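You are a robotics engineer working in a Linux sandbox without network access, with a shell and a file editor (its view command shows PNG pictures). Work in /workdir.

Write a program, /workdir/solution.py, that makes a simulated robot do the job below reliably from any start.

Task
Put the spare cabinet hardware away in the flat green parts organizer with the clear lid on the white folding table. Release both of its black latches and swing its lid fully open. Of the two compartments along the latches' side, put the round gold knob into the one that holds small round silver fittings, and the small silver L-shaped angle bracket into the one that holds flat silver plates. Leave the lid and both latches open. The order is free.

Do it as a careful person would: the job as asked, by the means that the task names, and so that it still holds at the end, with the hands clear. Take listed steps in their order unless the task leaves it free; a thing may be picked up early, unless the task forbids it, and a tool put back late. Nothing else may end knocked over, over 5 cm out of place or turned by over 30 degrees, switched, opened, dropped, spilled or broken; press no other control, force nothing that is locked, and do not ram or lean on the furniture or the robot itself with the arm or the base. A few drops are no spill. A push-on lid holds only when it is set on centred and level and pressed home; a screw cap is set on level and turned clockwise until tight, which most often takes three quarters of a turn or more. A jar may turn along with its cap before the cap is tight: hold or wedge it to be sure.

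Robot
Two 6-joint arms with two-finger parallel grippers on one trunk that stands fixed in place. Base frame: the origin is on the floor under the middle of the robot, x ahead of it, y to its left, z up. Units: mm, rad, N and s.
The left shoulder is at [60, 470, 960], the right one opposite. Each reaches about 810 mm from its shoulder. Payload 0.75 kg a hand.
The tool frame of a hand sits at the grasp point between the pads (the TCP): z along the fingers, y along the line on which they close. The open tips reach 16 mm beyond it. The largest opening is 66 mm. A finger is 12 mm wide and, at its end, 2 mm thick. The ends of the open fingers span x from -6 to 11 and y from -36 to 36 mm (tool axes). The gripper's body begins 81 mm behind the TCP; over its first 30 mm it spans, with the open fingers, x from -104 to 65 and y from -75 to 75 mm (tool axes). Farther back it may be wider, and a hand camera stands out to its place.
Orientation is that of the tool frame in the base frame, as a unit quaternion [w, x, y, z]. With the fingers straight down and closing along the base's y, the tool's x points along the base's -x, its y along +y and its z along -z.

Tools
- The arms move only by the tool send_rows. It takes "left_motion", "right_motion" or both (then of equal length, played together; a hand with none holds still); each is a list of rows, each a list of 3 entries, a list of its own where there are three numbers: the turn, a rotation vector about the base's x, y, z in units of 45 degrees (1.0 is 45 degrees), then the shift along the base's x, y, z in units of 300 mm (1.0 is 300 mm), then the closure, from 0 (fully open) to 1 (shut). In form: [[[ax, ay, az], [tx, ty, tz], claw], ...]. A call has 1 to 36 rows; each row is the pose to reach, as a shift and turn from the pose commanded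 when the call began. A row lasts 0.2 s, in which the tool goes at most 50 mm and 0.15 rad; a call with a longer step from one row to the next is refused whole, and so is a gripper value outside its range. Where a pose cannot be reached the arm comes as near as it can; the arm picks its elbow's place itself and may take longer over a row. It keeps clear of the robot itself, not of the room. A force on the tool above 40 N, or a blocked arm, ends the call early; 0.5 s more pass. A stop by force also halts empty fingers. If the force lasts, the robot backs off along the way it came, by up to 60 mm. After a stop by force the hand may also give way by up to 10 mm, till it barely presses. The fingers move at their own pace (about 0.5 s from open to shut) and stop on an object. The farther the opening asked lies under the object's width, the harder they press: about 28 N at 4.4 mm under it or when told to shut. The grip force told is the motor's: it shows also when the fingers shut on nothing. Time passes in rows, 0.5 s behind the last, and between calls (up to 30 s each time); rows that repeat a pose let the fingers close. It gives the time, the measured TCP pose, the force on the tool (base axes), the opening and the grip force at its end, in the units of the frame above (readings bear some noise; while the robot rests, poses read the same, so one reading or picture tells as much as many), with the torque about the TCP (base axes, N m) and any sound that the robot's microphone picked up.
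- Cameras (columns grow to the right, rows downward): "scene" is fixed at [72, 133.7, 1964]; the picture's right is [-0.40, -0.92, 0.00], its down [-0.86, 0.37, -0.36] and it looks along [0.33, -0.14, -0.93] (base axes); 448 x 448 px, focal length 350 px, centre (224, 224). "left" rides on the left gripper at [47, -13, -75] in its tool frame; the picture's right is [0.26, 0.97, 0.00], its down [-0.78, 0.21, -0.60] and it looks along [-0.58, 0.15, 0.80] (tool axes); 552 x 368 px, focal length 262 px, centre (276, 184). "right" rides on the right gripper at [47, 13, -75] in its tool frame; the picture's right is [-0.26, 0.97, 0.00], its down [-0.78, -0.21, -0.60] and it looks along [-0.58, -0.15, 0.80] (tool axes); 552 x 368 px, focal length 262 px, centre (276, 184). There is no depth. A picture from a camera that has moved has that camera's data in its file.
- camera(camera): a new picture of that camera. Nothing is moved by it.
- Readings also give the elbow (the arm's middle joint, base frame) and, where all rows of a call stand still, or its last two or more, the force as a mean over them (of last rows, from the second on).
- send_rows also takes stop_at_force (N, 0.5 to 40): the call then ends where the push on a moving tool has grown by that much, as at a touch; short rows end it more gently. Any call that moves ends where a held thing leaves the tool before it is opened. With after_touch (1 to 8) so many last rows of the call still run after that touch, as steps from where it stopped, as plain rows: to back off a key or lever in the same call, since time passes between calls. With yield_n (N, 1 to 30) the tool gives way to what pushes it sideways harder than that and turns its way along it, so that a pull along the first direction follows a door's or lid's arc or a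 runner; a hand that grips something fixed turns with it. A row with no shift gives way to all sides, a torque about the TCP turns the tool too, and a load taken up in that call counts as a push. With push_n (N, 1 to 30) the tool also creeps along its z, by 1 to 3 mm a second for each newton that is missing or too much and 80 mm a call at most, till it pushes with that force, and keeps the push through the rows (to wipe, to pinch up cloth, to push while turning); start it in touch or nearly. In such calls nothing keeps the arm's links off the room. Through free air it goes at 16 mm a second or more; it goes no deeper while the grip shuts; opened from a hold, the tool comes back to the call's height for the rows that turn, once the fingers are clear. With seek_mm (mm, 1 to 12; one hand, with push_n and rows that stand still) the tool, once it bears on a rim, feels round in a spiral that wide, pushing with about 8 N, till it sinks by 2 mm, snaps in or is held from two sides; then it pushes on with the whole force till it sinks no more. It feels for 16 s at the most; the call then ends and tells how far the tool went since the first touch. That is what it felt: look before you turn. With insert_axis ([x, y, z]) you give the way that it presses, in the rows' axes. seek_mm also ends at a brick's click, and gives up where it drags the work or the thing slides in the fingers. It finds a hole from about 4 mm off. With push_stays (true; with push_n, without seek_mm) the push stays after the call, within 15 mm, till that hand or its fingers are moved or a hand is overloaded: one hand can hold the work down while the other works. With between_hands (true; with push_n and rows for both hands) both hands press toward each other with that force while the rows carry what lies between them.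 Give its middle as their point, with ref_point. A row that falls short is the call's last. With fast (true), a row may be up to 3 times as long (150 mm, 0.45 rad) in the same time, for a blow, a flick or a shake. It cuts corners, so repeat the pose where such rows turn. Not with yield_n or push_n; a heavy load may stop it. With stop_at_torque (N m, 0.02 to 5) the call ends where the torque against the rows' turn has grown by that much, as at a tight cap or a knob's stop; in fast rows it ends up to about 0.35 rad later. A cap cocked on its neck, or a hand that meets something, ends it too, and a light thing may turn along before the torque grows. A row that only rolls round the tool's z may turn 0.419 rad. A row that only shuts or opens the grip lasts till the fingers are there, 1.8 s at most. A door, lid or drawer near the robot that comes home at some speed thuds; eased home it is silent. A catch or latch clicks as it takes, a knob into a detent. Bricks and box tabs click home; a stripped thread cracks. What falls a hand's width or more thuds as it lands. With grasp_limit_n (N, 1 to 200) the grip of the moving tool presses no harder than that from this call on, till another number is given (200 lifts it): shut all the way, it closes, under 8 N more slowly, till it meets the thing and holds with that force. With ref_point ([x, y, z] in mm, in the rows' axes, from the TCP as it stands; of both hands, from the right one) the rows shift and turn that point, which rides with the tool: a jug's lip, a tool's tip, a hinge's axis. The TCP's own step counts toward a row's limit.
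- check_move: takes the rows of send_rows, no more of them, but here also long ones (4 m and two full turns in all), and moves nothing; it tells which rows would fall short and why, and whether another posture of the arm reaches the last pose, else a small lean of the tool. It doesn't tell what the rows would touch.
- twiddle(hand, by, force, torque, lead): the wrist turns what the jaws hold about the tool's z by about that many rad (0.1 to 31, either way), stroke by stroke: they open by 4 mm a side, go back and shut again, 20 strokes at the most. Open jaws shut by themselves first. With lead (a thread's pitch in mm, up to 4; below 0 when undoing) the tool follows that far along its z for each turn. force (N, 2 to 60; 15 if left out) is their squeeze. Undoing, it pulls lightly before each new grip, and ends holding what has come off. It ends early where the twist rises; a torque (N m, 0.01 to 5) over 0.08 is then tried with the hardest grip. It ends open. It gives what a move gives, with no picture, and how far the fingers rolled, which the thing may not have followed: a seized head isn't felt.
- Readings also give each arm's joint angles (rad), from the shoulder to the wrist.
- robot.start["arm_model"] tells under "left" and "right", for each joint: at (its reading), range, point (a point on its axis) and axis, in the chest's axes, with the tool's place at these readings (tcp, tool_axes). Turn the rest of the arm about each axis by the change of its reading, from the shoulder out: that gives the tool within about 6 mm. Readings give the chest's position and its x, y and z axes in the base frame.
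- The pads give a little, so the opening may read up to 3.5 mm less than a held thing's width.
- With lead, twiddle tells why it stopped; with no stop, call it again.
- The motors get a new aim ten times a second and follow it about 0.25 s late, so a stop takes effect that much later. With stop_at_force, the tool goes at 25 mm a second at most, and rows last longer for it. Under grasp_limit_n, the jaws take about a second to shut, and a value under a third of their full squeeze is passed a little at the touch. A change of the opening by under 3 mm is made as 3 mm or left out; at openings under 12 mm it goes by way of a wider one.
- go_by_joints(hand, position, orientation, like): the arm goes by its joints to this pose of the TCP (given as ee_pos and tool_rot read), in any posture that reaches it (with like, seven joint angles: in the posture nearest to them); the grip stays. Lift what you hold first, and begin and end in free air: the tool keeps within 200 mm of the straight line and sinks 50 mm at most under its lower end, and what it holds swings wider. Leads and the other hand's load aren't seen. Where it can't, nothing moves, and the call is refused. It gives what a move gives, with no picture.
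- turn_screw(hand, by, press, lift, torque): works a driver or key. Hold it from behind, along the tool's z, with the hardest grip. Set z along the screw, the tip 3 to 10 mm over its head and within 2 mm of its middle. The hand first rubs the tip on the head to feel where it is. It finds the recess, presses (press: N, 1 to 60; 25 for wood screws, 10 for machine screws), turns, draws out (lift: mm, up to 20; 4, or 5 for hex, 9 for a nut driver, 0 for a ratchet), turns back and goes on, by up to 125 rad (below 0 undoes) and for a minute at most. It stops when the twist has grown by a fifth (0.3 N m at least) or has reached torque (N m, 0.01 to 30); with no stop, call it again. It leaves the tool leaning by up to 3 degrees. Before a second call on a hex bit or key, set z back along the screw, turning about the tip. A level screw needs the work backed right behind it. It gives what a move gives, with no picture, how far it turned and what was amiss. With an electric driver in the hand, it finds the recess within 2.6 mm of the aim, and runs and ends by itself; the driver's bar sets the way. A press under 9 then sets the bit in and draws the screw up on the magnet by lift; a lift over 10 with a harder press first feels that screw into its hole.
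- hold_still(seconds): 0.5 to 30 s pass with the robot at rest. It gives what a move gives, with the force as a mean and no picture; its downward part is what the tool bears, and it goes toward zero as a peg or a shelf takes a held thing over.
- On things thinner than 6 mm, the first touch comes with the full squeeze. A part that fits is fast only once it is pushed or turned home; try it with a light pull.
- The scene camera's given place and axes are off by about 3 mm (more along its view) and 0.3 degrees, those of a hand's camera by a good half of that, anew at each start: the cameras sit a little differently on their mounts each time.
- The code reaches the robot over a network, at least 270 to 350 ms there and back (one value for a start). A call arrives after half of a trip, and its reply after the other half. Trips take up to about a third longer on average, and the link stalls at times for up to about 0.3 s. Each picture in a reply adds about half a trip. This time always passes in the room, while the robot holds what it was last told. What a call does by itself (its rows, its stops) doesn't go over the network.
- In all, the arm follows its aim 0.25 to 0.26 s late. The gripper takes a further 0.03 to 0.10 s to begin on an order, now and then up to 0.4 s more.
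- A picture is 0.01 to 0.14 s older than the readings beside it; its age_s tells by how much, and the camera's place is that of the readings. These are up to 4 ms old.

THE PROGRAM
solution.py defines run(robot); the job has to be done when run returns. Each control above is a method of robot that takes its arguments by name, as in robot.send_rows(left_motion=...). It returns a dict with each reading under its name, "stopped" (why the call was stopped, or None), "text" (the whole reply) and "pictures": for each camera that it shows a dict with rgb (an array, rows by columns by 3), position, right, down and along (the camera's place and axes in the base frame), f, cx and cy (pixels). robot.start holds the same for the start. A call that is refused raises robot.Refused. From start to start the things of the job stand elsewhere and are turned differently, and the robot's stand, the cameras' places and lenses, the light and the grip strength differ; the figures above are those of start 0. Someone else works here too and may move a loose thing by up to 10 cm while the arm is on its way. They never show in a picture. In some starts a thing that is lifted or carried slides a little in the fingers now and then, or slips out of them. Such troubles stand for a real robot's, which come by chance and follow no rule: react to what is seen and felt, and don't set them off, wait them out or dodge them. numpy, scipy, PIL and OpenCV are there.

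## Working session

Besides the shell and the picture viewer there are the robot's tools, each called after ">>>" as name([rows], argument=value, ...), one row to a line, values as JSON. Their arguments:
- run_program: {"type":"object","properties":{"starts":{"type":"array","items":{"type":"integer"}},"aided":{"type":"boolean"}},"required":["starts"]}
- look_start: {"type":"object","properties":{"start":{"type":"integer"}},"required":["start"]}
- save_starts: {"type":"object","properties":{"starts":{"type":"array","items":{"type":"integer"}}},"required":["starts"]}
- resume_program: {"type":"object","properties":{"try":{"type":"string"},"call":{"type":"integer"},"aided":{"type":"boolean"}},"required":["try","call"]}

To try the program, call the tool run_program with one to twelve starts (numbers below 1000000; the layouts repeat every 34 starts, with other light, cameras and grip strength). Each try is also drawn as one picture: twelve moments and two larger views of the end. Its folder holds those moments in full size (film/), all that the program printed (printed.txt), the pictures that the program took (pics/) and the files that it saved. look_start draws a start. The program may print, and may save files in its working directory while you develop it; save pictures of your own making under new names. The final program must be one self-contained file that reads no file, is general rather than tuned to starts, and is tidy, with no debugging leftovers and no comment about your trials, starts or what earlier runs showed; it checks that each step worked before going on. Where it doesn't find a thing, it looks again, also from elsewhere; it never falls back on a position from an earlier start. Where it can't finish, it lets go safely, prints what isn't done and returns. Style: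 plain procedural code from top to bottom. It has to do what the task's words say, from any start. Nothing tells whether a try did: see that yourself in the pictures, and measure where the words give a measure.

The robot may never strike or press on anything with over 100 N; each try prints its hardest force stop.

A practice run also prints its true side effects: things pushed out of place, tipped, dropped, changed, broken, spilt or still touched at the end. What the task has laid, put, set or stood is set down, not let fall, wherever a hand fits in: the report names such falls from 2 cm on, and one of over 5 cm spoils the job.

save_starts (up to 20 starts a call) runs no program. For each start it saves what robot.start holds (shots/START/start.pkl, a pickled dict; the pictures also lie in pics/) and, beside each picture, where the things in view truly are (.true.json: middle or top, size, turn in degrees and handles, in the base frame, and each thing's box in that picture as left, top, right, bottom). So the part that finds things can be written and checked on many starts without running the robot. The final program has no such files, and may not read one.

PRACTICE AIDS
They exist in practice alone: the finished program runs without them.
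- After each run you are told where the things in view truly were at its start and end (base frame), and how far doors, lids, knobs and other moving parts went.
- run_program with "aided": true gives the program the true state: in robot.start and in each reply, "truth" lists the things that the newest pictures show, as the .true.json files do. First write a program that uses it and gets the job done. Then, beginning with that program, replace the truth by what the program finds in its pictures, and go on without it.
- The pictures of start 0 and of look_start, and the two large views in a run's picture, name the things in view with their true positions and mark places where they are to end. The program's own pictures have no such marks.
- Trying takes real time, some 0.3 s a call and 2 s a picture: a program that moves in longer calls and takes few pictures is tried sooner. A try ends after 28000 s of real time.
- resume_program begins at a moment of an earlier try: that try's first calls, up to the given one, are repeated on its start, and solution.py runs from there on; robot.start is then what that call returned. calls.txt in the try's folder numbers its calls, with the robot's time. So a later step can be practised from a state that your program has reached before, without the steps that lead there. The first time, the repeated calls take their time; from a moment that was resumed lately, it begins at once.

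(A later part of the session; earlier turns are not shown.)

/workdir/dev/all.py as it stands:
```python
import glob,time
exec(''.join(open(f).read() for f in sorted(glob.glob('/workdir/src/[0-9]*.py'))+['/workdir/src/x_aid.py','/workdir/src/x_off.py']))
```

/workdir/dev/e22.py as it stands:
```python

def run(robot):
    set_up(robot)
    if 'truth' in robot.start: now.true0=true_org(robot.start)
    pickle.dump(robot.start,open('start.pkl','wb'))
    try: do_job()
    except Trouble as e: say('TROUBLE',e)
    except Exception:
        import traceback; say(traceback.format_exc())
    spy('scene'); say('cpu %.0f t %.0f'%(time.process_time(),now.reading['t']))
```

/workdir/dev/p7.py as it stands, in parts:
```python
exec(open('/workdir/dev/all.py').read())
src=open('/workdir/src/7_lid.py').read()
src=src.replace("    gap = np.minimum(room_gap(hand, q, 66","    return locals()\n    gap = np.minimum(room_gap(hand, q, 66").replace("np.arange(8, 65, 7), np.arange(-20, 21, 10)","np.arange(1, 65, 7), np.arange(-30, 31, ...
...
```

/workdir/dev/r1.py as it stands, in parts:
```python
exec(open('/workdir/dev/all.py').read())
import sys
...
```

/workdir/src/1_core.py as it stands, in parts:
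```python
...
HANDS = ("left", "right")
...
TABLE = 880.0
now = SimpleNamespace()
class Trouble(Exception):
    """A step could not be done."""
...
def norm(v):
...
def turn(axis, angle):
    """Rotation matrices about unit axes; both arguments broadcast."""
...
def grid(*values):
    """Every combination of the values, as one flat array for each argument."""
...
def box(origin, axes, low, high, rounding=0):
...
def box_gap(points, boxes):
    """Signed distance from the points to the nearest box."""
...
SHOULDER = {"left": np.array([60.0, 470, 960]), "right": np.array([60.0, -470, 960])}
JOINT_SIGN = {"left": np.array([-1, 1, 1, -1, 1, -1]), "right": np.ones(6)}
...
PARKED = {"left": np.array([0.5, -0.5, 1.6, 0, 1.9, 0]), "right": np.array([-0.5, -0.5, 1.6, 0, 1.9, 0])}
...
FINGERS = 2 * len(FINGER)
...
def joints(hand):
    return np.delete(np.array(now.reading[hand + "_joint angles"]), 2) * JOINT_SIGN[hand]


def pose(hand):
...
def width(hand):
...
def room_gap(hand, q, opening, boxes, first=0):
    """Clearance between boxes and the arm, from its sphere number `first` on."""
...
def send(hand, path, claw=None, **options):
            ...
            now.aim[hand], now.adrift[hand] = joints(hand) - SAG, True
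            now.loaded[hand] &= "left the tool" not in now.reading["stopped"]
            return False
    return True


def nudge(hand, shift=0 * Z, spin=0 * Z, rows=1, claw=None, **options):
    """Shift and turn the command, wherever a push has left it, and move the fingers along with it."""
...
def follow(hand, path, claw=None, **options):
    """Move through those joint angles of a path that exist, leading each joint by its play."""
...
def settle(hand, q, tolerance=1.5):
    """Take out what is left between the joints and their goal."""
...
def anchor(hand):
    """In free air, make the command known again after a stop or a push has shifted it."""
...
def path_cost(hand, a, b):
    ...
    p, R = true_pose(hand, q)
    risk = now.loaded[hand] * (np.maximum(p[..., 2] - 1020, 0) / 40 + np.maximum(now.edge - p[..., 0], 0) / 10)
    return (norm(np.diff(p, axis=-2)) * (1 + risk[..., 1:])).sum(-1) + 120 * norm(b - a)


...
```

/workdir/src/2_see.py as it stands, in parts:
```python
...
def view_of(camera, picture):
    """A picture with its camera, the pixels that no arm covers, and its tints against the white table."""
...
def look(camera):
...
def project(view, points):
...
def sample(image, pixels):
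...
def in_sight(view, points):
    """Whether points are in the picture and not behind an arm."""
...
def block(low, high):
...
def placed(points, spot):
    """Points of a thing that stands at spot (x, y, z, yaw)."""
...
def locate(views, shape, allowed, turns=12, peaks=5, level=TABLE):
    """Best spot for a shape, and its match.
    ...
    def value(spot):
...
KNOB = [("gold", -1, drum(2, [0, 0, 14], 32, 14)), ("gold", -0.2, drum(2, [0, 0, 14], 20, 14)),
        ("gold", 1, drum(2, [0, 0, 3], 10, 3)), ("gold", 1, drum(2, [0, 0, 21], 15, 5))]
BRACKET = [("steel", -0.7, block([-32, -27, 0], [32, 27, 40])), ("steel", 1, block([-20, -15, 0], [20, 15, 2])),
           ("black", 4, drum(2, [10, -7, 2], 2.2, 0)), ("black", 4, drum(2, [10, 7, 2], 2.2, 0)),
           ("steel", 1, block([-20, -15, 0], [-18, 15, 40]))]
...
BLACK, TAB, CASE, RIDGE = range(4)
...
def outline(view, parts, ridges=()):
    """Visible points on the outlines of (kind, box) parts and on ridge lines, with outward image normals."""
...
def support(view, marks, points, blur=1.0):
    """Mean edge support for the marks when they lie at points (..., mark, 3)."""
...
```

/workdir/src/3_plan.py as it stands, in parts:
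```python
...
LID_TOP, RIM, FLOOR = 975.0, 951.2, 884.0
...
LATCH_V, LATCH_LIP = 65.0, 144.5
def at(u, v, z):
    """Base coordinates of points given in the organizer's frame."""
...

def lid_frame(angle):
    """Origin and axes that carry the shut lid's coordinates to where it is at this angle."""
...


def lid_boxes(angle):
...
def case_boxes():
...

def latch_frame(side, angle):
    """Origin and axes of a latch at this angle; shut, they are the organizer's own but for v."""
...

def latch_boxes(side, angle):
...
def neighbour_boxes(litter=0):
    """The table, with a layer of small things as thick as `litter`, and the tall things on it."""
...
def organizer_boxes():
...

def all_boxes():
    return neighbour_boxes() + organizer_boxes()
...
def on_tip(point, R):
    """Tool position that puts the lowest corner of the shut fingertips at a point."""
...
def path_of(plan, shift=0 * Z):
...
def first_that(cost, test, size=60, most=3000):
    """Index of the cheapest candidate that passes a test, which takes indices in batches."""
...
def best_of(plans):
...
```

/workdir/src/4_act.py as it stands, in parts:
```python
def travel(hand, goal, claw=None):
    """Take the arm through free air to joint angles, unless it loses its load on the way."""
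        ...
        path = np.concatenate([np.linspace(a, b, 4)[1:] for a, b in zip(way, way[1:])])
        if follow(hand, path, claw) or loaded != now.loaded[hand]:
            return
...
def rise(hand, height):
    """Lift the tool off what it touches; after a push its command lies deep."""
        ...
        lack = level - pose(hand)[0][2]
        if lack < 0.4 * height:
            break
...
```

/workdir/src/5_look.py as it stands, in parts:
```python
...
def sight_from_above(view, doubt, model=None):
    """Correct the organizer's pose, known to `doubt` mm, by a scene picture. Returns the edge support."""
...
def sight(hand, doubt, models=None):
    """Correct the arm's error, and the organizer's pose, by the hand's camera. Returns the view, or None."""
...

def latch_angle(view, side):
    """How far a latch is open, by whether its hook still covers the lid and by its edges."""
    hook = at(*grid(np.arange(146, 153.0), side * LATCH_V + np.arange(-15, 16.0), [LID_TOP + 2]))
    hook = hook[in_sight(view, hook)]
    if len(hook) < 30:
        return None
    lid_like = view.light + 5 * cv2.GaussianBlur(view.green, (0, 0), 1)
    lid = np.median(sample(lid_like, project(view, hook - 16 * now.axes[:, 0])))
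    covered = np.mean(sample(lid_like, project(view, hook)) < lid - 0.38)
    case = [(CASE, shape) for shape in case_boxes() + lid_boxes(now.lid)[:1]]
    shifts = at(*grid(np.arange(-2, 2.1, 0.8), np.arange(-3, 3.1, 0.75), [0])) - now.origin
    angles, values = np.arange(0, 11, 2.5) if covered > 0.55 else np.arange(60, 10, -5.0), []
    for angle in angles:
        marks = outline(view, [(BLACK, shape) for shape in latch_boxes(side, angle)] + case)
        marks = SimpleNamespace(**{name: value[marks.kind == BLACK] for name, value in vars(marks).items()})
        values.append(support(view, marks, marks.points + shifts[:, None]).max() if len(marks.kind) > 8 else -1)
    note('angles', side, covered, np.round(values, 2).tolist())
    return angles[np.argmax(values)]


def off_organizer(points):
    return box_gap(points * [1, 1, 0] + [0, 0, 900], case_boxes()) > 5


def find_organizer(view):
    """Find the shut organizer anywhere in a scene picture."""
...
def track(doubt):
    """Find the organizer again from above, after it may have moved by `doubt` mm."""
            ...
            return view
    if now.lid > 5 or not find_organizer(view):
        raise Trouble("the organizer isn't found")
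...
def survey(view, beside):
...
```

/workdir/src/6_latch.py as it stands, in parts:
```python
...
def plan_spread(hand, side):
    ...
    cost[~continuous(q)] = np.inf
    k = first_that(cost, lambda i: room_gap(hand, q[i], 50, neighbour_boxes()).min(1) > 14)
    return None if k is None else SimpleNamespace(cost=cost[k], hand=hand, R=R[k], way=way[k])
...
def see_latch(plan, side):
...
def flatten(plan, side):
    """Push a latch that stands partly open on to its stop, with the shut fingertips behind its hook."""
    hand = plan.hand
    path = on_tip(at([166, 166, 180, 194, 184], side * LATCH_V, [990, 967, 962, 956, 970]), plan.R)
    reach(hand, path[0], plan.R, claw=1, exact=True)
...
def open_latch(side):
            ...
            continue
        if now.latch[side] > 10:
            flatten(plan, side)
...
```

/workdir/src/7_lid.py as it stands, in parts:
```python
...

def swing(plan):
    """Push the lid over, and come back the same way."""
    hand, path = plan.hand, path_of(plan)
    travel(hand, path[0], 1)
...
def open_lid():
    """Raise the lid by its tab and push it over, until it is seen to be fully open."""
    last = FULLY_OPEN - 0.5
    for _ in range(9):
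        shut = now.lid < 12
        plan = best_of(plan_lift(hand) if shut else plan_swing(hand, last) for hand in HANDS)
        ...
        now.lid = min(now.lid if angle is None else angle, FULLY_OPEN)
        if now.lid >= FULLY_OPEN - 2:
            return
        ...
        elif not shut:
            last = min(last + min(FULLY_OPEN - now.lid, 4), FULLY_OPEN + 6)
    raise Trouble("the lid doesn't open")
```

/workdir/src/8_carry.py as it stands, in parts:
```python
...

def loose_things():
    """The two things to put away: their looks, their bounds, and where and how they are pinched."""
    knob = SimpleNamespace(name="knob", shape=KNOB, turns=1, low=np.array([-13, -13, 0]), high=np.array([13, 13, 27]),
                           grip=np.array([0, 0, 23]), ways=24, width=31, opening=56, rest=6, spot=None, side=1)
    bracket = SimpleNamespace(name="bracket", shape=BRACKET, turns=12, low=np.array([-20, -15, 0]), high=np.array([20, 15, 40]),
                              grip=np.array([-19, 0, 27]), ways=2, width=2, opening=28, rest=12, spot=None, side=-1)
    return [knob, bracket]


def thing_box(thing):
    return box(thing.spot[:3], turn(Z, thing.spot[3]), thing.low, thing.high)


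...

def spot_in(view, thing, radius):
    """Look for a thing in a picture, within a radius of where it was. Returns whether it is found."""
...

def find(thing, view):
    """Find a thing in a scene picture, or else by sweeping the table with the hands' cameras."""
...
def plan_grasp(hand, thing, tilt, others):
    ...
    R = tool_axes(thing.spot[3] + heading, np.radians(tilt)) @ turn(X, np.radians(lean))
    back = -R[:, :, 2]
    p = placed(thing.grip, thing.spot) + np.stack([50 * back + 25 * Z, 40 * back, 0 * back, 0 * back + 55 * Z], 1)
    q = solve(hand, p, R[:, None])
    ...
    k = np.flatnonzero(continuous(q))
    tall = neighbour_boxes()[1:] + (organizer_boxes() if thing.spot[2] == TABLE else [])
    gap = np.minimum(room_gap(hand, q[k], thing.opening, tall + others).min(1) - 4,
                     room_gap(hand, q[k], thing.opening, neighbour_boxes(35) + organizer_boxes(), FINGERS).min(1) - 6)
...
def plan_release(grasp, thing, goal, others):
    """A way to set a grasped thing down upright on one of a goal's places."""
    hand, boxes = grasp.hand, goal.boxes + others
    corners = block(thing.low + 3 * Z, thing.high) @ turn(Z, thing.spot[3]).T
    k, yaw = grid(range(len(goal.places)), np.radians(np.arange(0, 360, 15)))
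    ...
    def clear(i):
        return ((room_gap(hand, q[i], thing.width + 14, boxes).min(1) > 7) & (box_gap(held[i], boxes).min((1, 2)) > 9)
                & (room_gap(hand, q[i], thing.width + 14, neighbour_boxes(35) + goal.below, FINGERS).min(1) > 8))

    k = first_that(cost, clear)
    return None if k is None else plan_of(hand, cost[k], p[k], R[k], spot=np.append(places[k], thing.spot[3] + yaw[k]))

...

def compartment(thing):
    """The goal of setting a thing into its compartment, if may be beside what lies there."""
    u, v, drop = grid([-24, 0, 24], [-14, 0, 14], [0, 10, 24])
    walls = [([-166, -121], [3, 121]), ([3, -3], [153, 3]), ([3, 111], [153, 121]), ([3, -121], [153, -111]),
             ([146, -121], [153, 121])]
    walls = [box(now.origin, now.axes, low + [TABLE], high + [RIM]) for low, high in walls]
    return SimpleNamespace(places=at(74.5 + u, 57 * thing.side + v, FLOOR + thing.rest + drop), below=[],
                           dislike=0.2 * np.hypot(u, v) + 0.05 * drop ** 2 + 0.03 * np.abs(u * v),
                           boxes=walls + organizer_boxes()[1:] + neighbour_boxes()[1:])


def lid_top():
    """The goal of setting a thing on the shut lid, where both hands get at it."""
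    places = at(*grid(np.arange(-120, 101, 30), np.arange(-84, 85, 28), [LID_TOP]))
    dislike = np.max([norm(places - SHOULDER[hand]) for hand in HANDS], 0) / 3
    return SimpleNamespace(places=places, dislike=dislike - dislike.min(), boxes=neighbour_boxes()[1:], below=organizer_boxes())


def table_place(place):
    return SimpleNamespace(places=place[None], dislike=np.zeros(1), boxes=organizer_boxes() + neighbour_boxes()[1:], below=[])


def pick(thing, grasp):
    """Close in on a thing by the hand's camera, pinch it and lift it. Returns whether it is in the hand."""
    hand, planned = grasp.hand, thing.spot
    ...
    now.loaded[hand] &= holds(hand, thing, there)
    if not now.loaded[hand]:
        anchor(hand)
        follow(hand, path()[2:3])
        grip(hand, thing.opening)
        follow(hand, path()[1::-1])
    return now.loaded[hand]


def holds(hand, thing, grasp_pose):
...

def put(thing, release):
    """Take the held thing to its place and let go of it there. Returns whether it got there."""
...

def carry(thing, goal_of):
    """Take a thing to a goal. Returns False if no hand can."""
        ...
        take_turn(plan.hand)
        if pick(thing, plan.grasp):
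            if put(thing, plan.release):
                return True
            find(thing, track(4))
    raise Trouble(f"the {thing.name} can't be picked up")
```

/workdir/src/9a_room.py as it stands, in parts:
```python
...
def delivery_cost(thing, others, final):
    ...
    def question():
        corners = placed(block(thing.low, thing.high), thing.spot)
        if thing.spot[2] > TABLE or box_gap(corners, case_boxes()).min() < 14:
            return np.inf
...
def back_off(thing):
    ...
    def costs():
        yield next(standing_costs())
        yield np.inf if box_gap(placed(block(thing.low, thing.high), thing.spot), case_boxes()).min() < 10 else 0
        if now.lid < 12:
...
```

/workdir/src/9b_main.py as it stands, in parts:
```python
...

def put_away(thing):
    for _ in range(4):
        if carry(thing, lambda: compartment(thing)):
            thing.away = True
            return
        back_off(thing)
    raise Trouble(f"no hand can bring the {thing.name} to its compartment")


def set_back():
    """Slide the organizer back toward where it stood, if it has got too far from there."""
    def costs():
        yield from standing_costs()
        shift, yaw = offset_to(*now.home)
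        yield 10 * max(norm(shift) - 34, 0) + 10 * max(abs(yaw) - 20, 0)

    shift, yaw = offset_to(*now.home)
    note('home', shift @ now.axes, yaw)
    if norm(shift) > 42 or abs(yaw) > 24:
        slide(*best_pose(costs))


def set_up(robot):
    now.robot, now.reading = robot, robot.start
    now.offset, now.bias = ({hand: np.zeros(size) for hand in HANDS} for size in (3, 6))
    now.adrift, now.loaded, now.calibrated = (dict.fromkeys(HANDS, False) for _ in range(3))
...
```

```bash
cd /workdir; python - <<'E'
def sub(f,a,b,n=1):
    s=open(f).read(); assert s.count(a)>=1,(f,a); s=s.replace(a,b) if n==0 else s.replace(a,b,n); open(f,'w').write(s)
# --- plan
sub('src/3_plan.py','''def latch_frame(''','''def wall_boxes():
    """The open case's four outer walls and its two dividers."""
    sides = [([-166, -121], [-150, 121]), ([146, -121], [153, 121]), ([-166, -121], [153, -111]),
             ([-166, 111], [153, 121]), ([-6, -121], [3, 121]), ([-166, -3], [153, 3])]
    return [box(now.origin, now.axes, low + [TABLE], high + [RIM]) for low, high in sides]


def latch_frame(''')
sub('src/3_plan.py','''def all_boxes():''','''def obstacles(level):
    """What is in the way of fingers that reach down to the table, the case's floor or the shut lid."""
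    own = {TABLE: organizer_boxes(), FLOOR: wall_boxes() + organizer_boxes()[1:], LID_TOP: []}
    return own[level] + neighbour_boxes()[1:]


def all_boxes():''')
# --- look
s=open('src/5_look.py').read()
i,j=s.index('def latch_angle'),s.index('def off_organizer')
s=s[:i]+'''def latch_angle(view, side):
    """How far a latch is open, by its edges and by whether its hook still covers the shut lid."""
    hook = at(*grid(np.arange(146, 153.0), side * LATCH_V + np.arange(-15, 16.0), [LID_TOP + 2]))
    hook = hook[in_sight(view, hook)]
    if len(hook) < 30:
        return None
    angles, values = np.arange(60, -1, -5.0), []
    if lid_is_shut():
        lid_like = view.light + 5 * cv2.GaussianBlur(view.green, (0, 0), 1)
        lid = np.median(sample(lid_like, project(view, hook - 16 * now.axes[:, 0])))
        covered = np.mean(sample(lid_like, project(view, hook)) < lid - 0.38) > 0.55
        angles = angles[(angles <= 10) == covered]
    case = [(CASE, shape) for shape in case_boxes() + lid_boxes(now.lid)[:1]]
    shifts = at(*grid(np.arange(-2, 2.1, 0.8), np.arange(-3, 3.1, 0.75), [0])) - now.origin
    for angle in angles:
        marks = outline(view, [(BLACK, shape) for shape in latch_boxes(side, angle)] + case)
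        marks = SimpleNamespace(**{name: value[marks.kind == BLACK] for name, value in vars(marks).items()})
        values.append(support(view, marks, marks.points + shifts[:, None]).max() if len(marks.kind) > 8 else -1)
    note('angles', side, np.round(values, 2).tolist())
    return angles[np.argmax(values)]


'''+s[j:]
s=s.replace("if now.lid > 5 or not find_organizer(view):","if not lid_is_shut() or not find_organizer(view):")
open('src/5_look.py','w').write(s)
sub('src/3_plan.py','''def lid_frame(angle):''','''def lid_is_shut():
    return now.lid < 12


def lid_frame(angle):''')
for f in ('7_lid','9a_room'): sub(f'src/{f}.py','now.lid < 12','lid_is_shut()',0)
# --- latch
sub('src/6_latch.py',"    k = first_that(cost, lambda i: room_gap(hand, q[i], 50, neighbour_boxes()).min(1) > 14)",
"    boxes = neighbour_boxes() + ([] if lid_is_shut() else lid_boxes(now.lid))\n    k = first_that(cost, lambda i: room_gap(hand, q[i], 50, boxes).min(1) > 14)")
sub('src/6_latch.py','''    hand = plan.hand
    path = on_tip(at([166, 166, 180, 194, 184]''','''    hand, first = plan.hand, 166 if lid_is_shut() else 132 + 0.7 * now.latch[side]
    path = on_tip(at([first, first, 180, 194, 184]''')
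sub('src/6_latch.py',"        if now.latch[side] > 10:","        if now.latch[side] > 10 or not lid_is_shut():")
# --- lid
sub('src/7_lid.py',"    last = FULLY_OPEN - 0.5\n","    last, swings = FULLY_OPEN - 0.5, 0\n")
sub('src/7_lid.py',"            swing(plan)\n","            swing(plan)\n            swings += 1\n")
sub('src/7_lid.py',"if now.lid >= FULLY_OPEN - 2:","if now.lid >= FULLY_OPEN - 1 - 2 * swings:")
sub('src/7_lid.py',"min(FULLY_OPEN - now.lid, 4), FULLY_OPEN + 6)","min(FULLY_OPEN - now.lid, 4), FULLY_OPEN + 5)")
# --- carry
s=open('src/8_carry.py').read()
i,j=s.index('def loose_things'),s.index('def thing_box')
s=s[:i]+'''def loose_things():
    """The two things to put away: their looks, their bounds, and where and how they are pinched."""
    knob = SimpleNamespace(name="knob", shape=KNOB, turns=1, low=[-13, -13, 0], high=[13, 13, 27],
                           grip=[0, 0, 23], ways=24, width=31, opening=56, rest=6, side=1)
    bracket = SimpleNamespace(name="bracket", shape=BRACKET, turns=12, low=[-20, -15, 0], high=[20, 15, 40],
                              grip=[-19, 0, 27], ways=2, width=2, opening=28, rest=12, side=-1)
    for thing in (knob, bracket):
        thing.spot, thing.levels, thing.away = None, [TABLE], False
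    return [knob, bracket]


'''+s[j:]
i,j=s.index('def spot_in'),s.index('def find(')
s=s[:i]+'''def corners_of(thing):
    return placed(block(thing.low, thing.high), thing.spot)


def spot_in(view, thing, radius):
    """Look for a thing in a picture, within a radius of where it was. Returns whether it is found."""
    def on(level):
        def allowed(points):
            near = norm(points[..., :2] - (now.origin if thing.spot is None else thing.spot)[:2]) < radius
            return near & (points[..., 0] > now.edge - 15) & (off_organizer(points) == (level == TABLE))

        return locate([view], thing.shape, allowed, thing.turns, 8, level)

    spot, area = max(map(on, thing.levels), key=lambda found: found[1])
    note('spot', thing.name, spot, area)
    if area > 170:
        thing.spot = spot if thing.turns > 1 or thing.spot is None else np.append(spot[:3], thing.spot[3])
        thing.levels = [spot[2]]
    return area > 170


'''+s[j:]
open('src/8_carry.py','w').write(s)
f='src/8_carry.py'
sub(f,'''    back = -R[:, :, 2]
    p = placed(thing.grip, thing.spot) + np.stack([50 * back + 25 * Z, 40 * back, 0 * back, 0 * back + 55 * Z], 1)''',
'''    back, tall, up = -R[:, :, 2], obstacles(thing.spot[2]), (105 if thing.spot[2] == FLOOR else 55) * Z
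    if box_gap(np.linspace(corners_of(thing), corners_of(thing) + up, 6)[1:], tall).min() < 3:
        return None
    p = placed(thing.grip, thing.spot) + np.stack([50 * back + up - 30 * Z, 40 * back, 0 * back, 0 * back + up], 1)''')
sub(f,'''    tall = neighbour_boxes()[1:] + (organizer_boxes() if thing.spot[2] == TABLE else [])\n''','')
sub(f,'''    hand, boxes = grasp.hand, goal.boxes + others
    corners = block(thing.low + 3 * Z, thing.high) @ turn(Z, thing.spot[3]).T''','''    hand, boxes = grasp.hand, obstacles(goal.level) + others
    corners = corners_of(thing) - thing.spot[:3]''')
sub(f,"room_gap(hand, q[i], thing.width + 14, neighbour_boxes(35) + goal.below, FINGERS).min(1) > 8))","room_gap(hand, q[i], thing.width + 14, neighbour_boxes(35) + organizer_boxes(), FINGERS).min(1) > 7))")
sub(f,"spot=np.append(places[k], thing.spot[3] + yaw[k]))","spot=np.array([*places[k, :2], goal.level, thing.spot[3] + yaw[k]]))")
s=open(f).read()
i,j=s.index('def compartment'),s.index('def pick(')
s=s[:i]+'''def compartment(thing):
    """The goal of setting a thing into its compartment."""
    u, v, drop = grid([-24, 0, 24], [-14, 0, 14], [0, 10, 24])
    return SimpleNamespace(places=at(74.5 + u, 57 * thing.side + v, FLOOR + thing.rest + drop), level=FLOOR,
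                           dislike=0.2 * np.hypot(u, v) + 0.05 * drop ** 2 + 0.03 * np.abs(u * v))


def in_compartment(thing):
    return thing.spot[2] == FLOOR and np.all(np.abs(thing.spot[:3] - at(74.5, 57 * thing.side, FLOOR)) @ np.eye(3) >= 0) and np.all(
        np.abs((thing.spot[:3] - at(74.5, 57 * thing.side, FLOOR)) @ now.axes) < [74, 56, 1])


def lid_top():
    """The goal of setting a thing on the shut lid, where both hands get at it."""
    places = at(*grid(np.arange(-120, 101, 30), np.arange(-84, 85, 28), [LID_TOP]))
    dislike = np.max([norm(places - SHOULDER[hand]) for hand in HANDS], 0) / 3
    return SimpleNamespace(places=places, level=LID_TOP, dislike=dislike - dislike.min())


def table_place(place):
    return SimpleNamespace(places=place[None], level=TABLE, dislike=np.zeros(1))


'''+s[j:]
s=s.replace('''    return thing.spot[2] == FLOOR and np.all(np.abs(thing.spot[:3] - at(74.5, 57 * thing.side, FLOOR)) @ np.eye(3) >= 0) and np.all(
        np.abs((thing.spot[:3] - at(74.5, 57 * thing.side, FLOOR)) @ now.axes) < [74, 56, 1])''','''    return np.all(np.abs((thing.spot[:3] - at(74.5, 57 * thing.side, FLOOR)) @ now.axes) < [74, 56, 1])''')
i,j=s.index('def put('),s.index('def carry(')
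s=s[:i]+'''def lost(thing, hand):
    """A thing has left the hand: it lies somewhere below."""
    thing.spot = np.array([*pose(hand)[0][:2], TABLE, thing.spot[3]])
    thing.levels = [TABLE, LID_TOP if lid_is_shut() else FLOOR]
    note('LOST', thing.name, pose(hand)[0])


def put(thing, release):
    """Take the held thing to its place and let go of it there. Returns whether it is seen to lie there."""
    hand, done = release.hand, 0
    travel(hand, path_of(release)[0])
    if now.loaded[hand] and release.spot[2] > TABLE:
        sight(hand, 2)
    path = path_of(release)
    while now.loaded[hand] and done < len(path):
        if follow(hand, path[done, None]):
            settle(hand, path[done], 2.5)
        done += 1
    arrived, now.loaded[hand] = now.loaded[hand], False
    tell(hand, 'put')
    if arrived:
        grip(hand, max(thing.width, width(hand)) + 14)
        thing.spot, thing.levels = release.spot, [release.spot[2]]
    else:
        lost(thing, hand)
    anchor(hand)
    if done > 1:
        follow(hand, path[done - 2::-1])
    spy(hand)
    if arrived and not spot_in(look(hand), thing, 50) and not spot_in(track(4), thing, 50):
        print(f"The {thing.name} isn't seen where it was set down.")
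    return arrived


'''+s[j:]
open(f,'w').write(s)
sub(f,'''    if not now.loaded[hand]:
        anchor(hand)
        follow(hand, path()[2:3])
        grip(hand, thing.opening)
        follow(hand, path()[1::-1])
    return now.loaded[hand]''','''    if not now.loaded[hand]:
        note('NOT HELD')
        anchor(hand)
        if width(hand) > 0.8:
            follow(hand, path()[2:3] + 0)
        grip(hand, thing.opening)
        follow(hand, path()[:1])
    return now.loaded[hand]''')
f='src/9a_room.py'
sub(f,'''        corners = placed(block(thing.low, thing.high), thing.spot)
        if thing.spot[2] > TABLE or box_gap(corners, case_boxes()).min() < 14:''','''        if thing.spot[2] > TABLE or box_gap(corners_of(thing), case_boxes()).min() < 14:''')
sub(f,"box_gap(placed(block(thing.low, thing.high), thing.spot), case_boxes())","box_gap(corners_of(thing), case_boxes())")
E
grep -n "def pick" -A36 src/8_carry.py | tail -22; grep -n "left the tool" -r runs/*/log.txt | head
```

```text
160-        if step == 2:
161-            settle(hand, path()[1])
162-        follow(hand, np.linspace(joints(hand), path()[step], 3)[1:])
163-        settle(hand, path()[step], 2.5)
164-    tell(hand, 'at thing')
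165-    grip(hand, 0)
166-    tell(hand, 'gripped')
167-    now.loaded[hand], there = True, pose(hand)
168-    follow(hand, path()[3:])
169-    now.loaded[hand] &= holds(hand, thing, there)
170-    if not now.loaded[hand]:
171-        note('NOT HELD')
172-        anchor(hand)
173-        if width(hand) > 0.8:
174-            follow(hand, path()[2:3] + 0)
175-        grip(hand, thing.opening)
176-        follow(hand, path()[:1])
177-    return now.loaded[hand]
178-
179-
180-def holds(hand, thing, grasp_pose):
181-    """Whether a thing has come up with the hand: it fills the fingers, or looks as it did when it was pinched."""
```

```bash
cd /workdir; python - <<'E'
def sub(f,a,b,n=1):
    s=open(f).read(); assert s.count(a)>=1,(f,a); s=s.replace(a,b) if n==0 else s.replace(a,b,n); open(f,'w').write(s)
f='src/8_carry.py'
s=open(f).read()
i,j=s.index("    now.loaded[hand] &= holds"),s.index('def holds')
s=s[:i]+'''    if now.loaded[hand] and holds(hand, thing, there):
        return True
    note('NOT HELD', now.loaded[hand])
    if now.loaded[hand]:
        follow(hand, path()[2:3], stop_at_force=12)
    lost(thing, hand)
    grip(hand, thing.opening)
    rise(hand, path_height + 10 - pose(hand)[0][2])
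    find(thing, track(4))
    return False


'''.replace("path_height + 10","grasp.p[3, 2]")+s[j:]
s=s.replace('''    thing.levels = [TABLE, LID_TOP if lid_is_shut() else FLOOR]
''','''    thing.levels, now.loaded[hand] = [TABLE, LID_TOP if lid_is_shut() else FLOOR], False
''')
s=s.replace('''    if arrived and not spot_in(look(hand), thing, 50) and not spot_in(track(4), thing, 50):
''','''    if not arrived:
        find(thing, track(4))
    elif not spot_in(look(hand), thing, 50) and not spot_in(track(4), thing, 50):
''')
s=s.replace('''        if pick(thing, plan.grasp):
            if put(thing, plan.release):
                return True
            find(thing, track(4))
''','''        if pick(thing, plan.grasp) and put(thing, plan.release):
            return True
''')
open(f,'w').write(s)
f='src/9b_main.py'
s=open(f).read()
i,j=s.index('def put_away'),s.index('def set_back')
s=s[:i]+'''def put_away(thing):
    for _ in range(4):
        carried = carry(thing, lambda: compartment(thing))
        thing.away = in_compartment(thing)
        if thing.away:
            return
        if not carried:
            back_off(thing)
    raise Trouble(f"no hand can bring the {thing.name} to its compartment")


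def check_latches():
    """Push open again any latch that a hand or a thing has brushed."""
    view = track(4)
    for side in now.latch:
        angle = latch_angle(view, side)
        note('check latch', side, angle)
        if angle is not None and angle < 45:
            now.latch[side] = angle
    for side in now.latch:
        if now.latch[side] < 45:
            open_latch(side)


'''+s[j:]
i=s.index('def set_up')
s=s[:i]+'''def let_go():
    """Set down whatever a hand holds, open the fingers and lift them clear."""
    for hand in HANDS:
        if now.loaded[hand]:
            nudge(hand, max(pose(hand)[0][2] - TABLE - 20, 0) * -Z, stop_at_force=15)
            lost(now.loaded_thing, hand)
        if width(hand) < 60 and pose(hand)[0][2] < 1040:
            nudge(hand, rows=3, claw=max(now.claw[hand] - 0.7, 0))
        rise(hand, np.clip(1040 - pose(hand)[0][2], 0, 100))


def set_up(robot):
    now.robot, now.reading = robot, robot.start
    now.offset, now.bias = ({hand: np.zeros(size) for hand in HANDS} for size in (3, 6))
    now.adrift, now.loaded, now.calibrated = (dict.fromkeys(HANDS, False) for _ in range(3))
    now.aim, now.claw = {hand: joints(hand) for hand in HANDS}, dict.fromkeys(HANDS, 0.0)
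    now.latch, now.lid, now.things, now.table_views = {-1: 0.0, 1: 0.0}, 0.0, loose_things(), {}
    now.home = None


def get_bearings():
    views = {camera: view_of(camera, picture) for camera, picture in now.robot.start["pictures"].items()}
    if not find_organizer(views["scene"]):
        raise Trouble("the organizer isn't found")
    survey(views["scene"], views["left"])
    now.home = now.origin, now.axes
    tell_compartments(track(4))


def open_latches():
    if lid_is_shut() and min(now.latch.values()) < 30:
        make_room()
        for side in (1, -1):
            if now.latch[side] < 30:
                open_latch(side)


def do_job():
    if now.home is None:
        get_bearings()
    open_latches()
    if now.lid < FULLY_OPEN - 8:
        make_room()
        open_lid()
    view, left = track(4), [thing for thing in now.things if not thing.away]
    if len(left) == 2:
        tell_compartments(view)
    for thing in left:
        find(thing, view)
    for thing in sorted(left, key=lambda thing: delivery_cost(thing, other_things(thing), {})):
        put_away(thing)
    check_latches()


def run(robot):
    set_up(robot)
    dev_start(robot)
    for step in (do_job, set_back):
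        for _ in range(3):
            try:
                step()
                break
            except (Trouble, robot.Refused) as trouble:
                say('TROUBLE', trouble)
                let_go()
    dev_end()
'''
open(f,'w').write(s)
E
grep -n "now.loaded" src/*.py | wc -l
```

```text
17
```

```bash
cd /workdir; python - <<'E'
def sub(f,a,b,n=1):
    s=open(f).read(); assert s.count(a)>=1,(f,a); s=s.replace(a,b) if n==0 else s.replace(a,b,n); open(f,'w').write(s)
sub('src/1_core.py','''            now.loaded[hand] &= "left the tool" not in now.reading["stopped"]
''','''            if "left the tool" in now.reading["stopped"]:
                now.loaded[hand] = None
''')
sub('src/1_core.py','risk = now.loaded[hand] * (','risk = bool(now.loaded[hand]) * (')
sub('src/4_act.py','loaded != now.loaded[hand]','loaded is not now.loaded[hand]')
f='src/8_carry.py'
sub(f,'now.loaded[hand], there = True, pose(hand)','now.loaded[hand], there = thing, pose(hand)')
sub(f,'LID_TOP if lid_is_shut() else FLOOR], False','LID_TOP if lid_is_shut() else FLOOR], None')
sub(f,'arrived, now.loaded[hand] = now.loaded[hand], False','arrived, now.loaded[hand] = bool(now.loaded[hand]), None')
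sub(f,"note('NOT HELD', now.loaded[hand])","note('NOT HELD', bool(now.loaded[hand]))")
f='src/9b_main.py'
sub(f,'''            nudge(hand, max(pose(hand)[0][2] - TABLE - 20, 0) * -Z, stop_at_force=15)
            lost(now.loaded_thing, hand)
        if width(hand) < 60 and pose(hand)[0][2] < 1040:
            nudge(hand, rows=3, claw=max(now.claw[hand] - 0.7, 0))
        rise(hand, np.clip(1040 - pose(hand)[0][2], 0, 100))
''','''            nudge(hand, (TABLE + 20 - pose(hand)[0][2]) * Z, stop_at_force=15)
            lost(now.loaded[hand], hand)
        nudge(hand, rows=3, claw=max(1 - (width(hand) + 16) / 66, 0))
        rise(hand, max(1040 - pose(hand)[0][2], 0))
''')
sub(f,'''    now.adrift, now.loaded, now.calibrated = (dict.fromkeys(HANDS, False) for _ in range(3))
''','''    now.adrift, now.calibrated, now.loaded = (dict.fromkeys(HANDS, value) for value in (False, False, None))
''')
sub('src/4_act.py',"        if lack < 0.4 * height:","        if lack <= 0.4 * height:")
open('dev/e22.py','w').write('''
def dev_start(robot):
    if 'truth' in robot.start: now.true0=true_org(robot.start)
    pickle.dump(robot.start,open('start.pkl','wb'))
def dev_end():
    spy('scene'); say('cpu %.0f t %.0f'%(time.process_time(),now.reading['t']))
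_run=run
def run(robot):
    try: _run(robot)
    except Exception:
        import traceback; say(traceback.format_exc())
''')
E
sed -n '/^def set_back/,/^def let_go/p' src/9b_main.py; ./mk e22
cat > dev/v14.py <<'E'
exec(open('/workdir/dev/all.py').read())
# latch angles from final scene pictures
import os
for d in ['028_start19','023_start6','023_start10','022_start12','023_start25','028_start0','028_start1','028_start11']:
    f=sorted(glob.glob(f'/workdir/runs/{d}/pics/*scene.png'))[-1]
    log=[l for l in open(f'/workdir/runs/{d}/log.txt') if 'TRUE' in l][-1]
    i=int(d.split('start')[1]); layout(i); now.latch={-1:60,1:60}; now.lid=105
    mv=[float(x) for x in log.split('moved')[1].replace('[',' ').replace(']',' ').split()]
    now.origin=now.origin+now.axes[:,:2]@mv[:2]; now.axes=turn(Z,np.radians(mv[2]))@now.axes
    now.reading=dict(now.reading)
    for h in HANDS: now.reading[h+'_joint angles']=np.insert(PARKED[h]*JOINT_SIGN[h],2,0).tolist()
    h,pic=load_pic(d,os.path.basename(f)[:-4]); v=view_of('scene',pic); sight_from_above(v,4)
    print(d,log.strip(),[latch_angle(v,s) for s in (-1,1)])
E
OMP_NUM_THREADS=1 python dev/v14.py
```

```text
def set_back():
    """Slide the organizer back toward where it stood, if it has got too far from there."""
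    def costs():
        yield from standing_costs()
        shift, yaw = offset_to(*now.home)
        yield 10 * max(norm(shift) - 34, 0) + 10 * max(abs(yaw) - 20, 0)

    shift, yaw = offset_to(*now.home)
    note('home', shift @ now.axes, yaw)
    if norm(shift) > 42 or abs(yaw) > 24:
        slide(*best_pose(costs))


def let_go():
    above 0.83 [-0.5 -0.5 -0.1  0.5]
    angles -1 [0.97, 0.96, 0.99, 0.92, 0.82, 0.68, 0.6, 0.46, 0.36, 0.3, 0.23, 0.11, 0.24]
    angles 1 [0.4, 0.41, 0.47, 0.58, 0.75, 0.89, 0.98, 0.98, 1.0, 1.0, 0.79, 0.53, 0.54]
028_start19 TRUE left latch 60 right latch 23 lid 105 moved [25.6 26.2] 4.0 [np.float64(50.0), np.float64(20.0)]
    above 0.95 [-1.5  0.4  0.1  0.8]
    angles -1 [0.94, 0.92, 0.84, 0.62, 0.46, 0.39, 0.42, 0.41, 0.34, 0.46, 0.38, 0.17, 0.31]
    angles 1 [0.89, 0.88, 0.82, 0.68, 0.61, 0.54, 0.55, 0.54, 0.48, 0.53, 0.48, 0.18, 0.42]
023_start6 TRUE left latch 60 right latch 60 lid 105 moved [-4.1 -0.3] -2.8 [np.float64(60.0), np.float64(60.0)]
    above 0.65 [ 1.1 -0.3  0.1  0.2]
    angles -1 [0.54, 0.57, 0.6, 0.63, 0.65, 0.67, 0.66, 0.64, 0.6, 0.51, 0.53, 0.53, 0.65]
    angles 1 [0.86, 0.85, 0.77, 0.76, 0.72, 0.68, 0.65, 0.62, 0.56, 0.47, 0.34, 0.28, 0.41]
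023_start10 TRUE left latch 60 right latch 60 lid 103 moved [-8.5 -2.6] 0.6 [np.float64(35.0), np.float64(60.0)]
    above 0.98 [-0.8  0.2 -0.1  1.1]
    angles -1 [0.98, 0.97, 0.93, 0.87, 0.79, 0.76, 0.8, 0.83, 0.84, 0.82, 0.59, 0.57, 0.59]
    angles 1 [0.96, 0.95, 0.91, 0.85, 0.79, 0.77, 0.79, 0.79, 0.82, 0.85, 0.79, 0.66, 0.6]
022_start12 TRUE left latch 60 right latch 60 lid 105 moved [-7.9 -8.5] -1.8 [np.float64(60.0), np.float64(60.0)]
    above 0.89 [ 1.   0.8 -0.   0.5]
    angles -1 [1.0, 1.0, 0.94, 0.87, 0.77, 0.74, 0.73, 0.82, 0.83, 0.7, 0.57, 0.47, 0.26]
    angles 1 [0.69, 0.81, 0.92, 0.99, 1.0, 0.99, 0.88, 0.78, 0.71, 0.6, 0.64, 0.56, 0.47]
023_start25 TRUE left latch 60 right latch 36 lid 105 moved [-26.3  12.9] 15.6 [np.float64(60.0), np.float64(40.0)]
    above 0.76 [ 0.2 -1.1 -0.3 -0.1]
    angles -1 [1.0, 1.0, 0.99, 0.92, 0.84, 0.7, 0.57, 0.5, 0.44, 0.48, 0.46, 0.43, 0.4]
    angles 1 [0.73, 0.75, 0.76, 0.73, 0.71, 0.66, 0.61, 0.53, 0.44, 0.5, 0.48, 0.49, 0.36]
028_start0 TRUE left latch 60 right latch 60 lid 102 moved [44.3 34.1] 6.9 [np.float64(60.0), np.float64(50.0)]
    above 0.99 [ 1.1 -0.1  0.1 -0.1]
    angles -1 [0.99, 0.99, 0.91, 0.73, 0.58, 0.51, 0.5, 0.48, 0.38, 0.44, 0.41, 0.25, 0.42]
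    angles 1 [1.0, 1.0, 0.95, 0.79, 0.66, 0.62, 0.61, 0.53, 0.49, 0.54, 0.52, 0.31, 0.41]
028_start1 TRUE left latch 60 right latch 60 lid 105 moved [43.9 13.6] 0.6 [np.float64(55.0), np.float64(60.0)]
    above 1.00 [ 0.1  0.7  0.2 -0.4]
    angles -1 [1.0, 0.99, 0.94, 0.83, 0.78, 0.76, 0.75, 0.78, 0.8, 0.65, 0.6, 0.56, 0.47]
    angles 1 [1.0, 0.99, 0.91, 0.77, 0.67, 0.61, 0.55, 0.6, 0.63, 0.58, 0.46, 0.44, 0.35]
028_start11 TRUE left latch 59 right latch 60 lid 105 moved [  7.5 -30.1] -13.0 [np.float64(60.0), np.float64(60.0)]
```

```bash
cd /workdir; python - <<'E'
def sub(f,a,b,n=1):
    s=open(f).read(); assert s.count(a)>=1,(f,a); s=s.replace(a,b) if n==0 else s.replace(a,b,n); open(f,'w').write(s)
f='src/9b_main.py'
sub(f,'''        thing.away = in_compartment(thing)
        if thing.away:
            return
''','''        if in_compartment(thing):
            now.things = [other for other in now.things if other is not thing]
            return
''')
sub(f,'''    for side in now.latch:
        if now.latch[side] < 45:
            open_latch(side)
''','''    for side in now.latch:
        plan = best_of(plan_spread(hand, side) for hand in HANDS) if now.latch[side] < 45 else None
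        if plan is not None:
            take_turn(plan.hand)
            see_latch(plan, side)
        if now.latch[side] < 45:
            open_latch(side)
''')
sub(f,'''    view, left = track(4), [thing for thing in now.things if not thing.away]
    if len(left) == 2:
        tell_compartments(view)
    for thing in left:
        find(thing, view)
    for thing in sorted(left, key''','''    view = track(4)
    if len(now.things) == 2:
        tell_compartments(view)
    for thing in now.things:
        find(thing, view)
    for thing in sorted(now.things, key''')
sub(f,'''    shift, yaw = offset_to(*now.home)
    note('home\'''','''    track(6)
    shift, yaw = offset_to(*now.home)
    note('home\'''')
sub('src/8_carry.py',"thing.spot, thing.levels, thing.away = None, [TABLE], False","thing.spot, thing.levels = None, [TABLE]")
E
./mk e22
```

```text
(no output)
```

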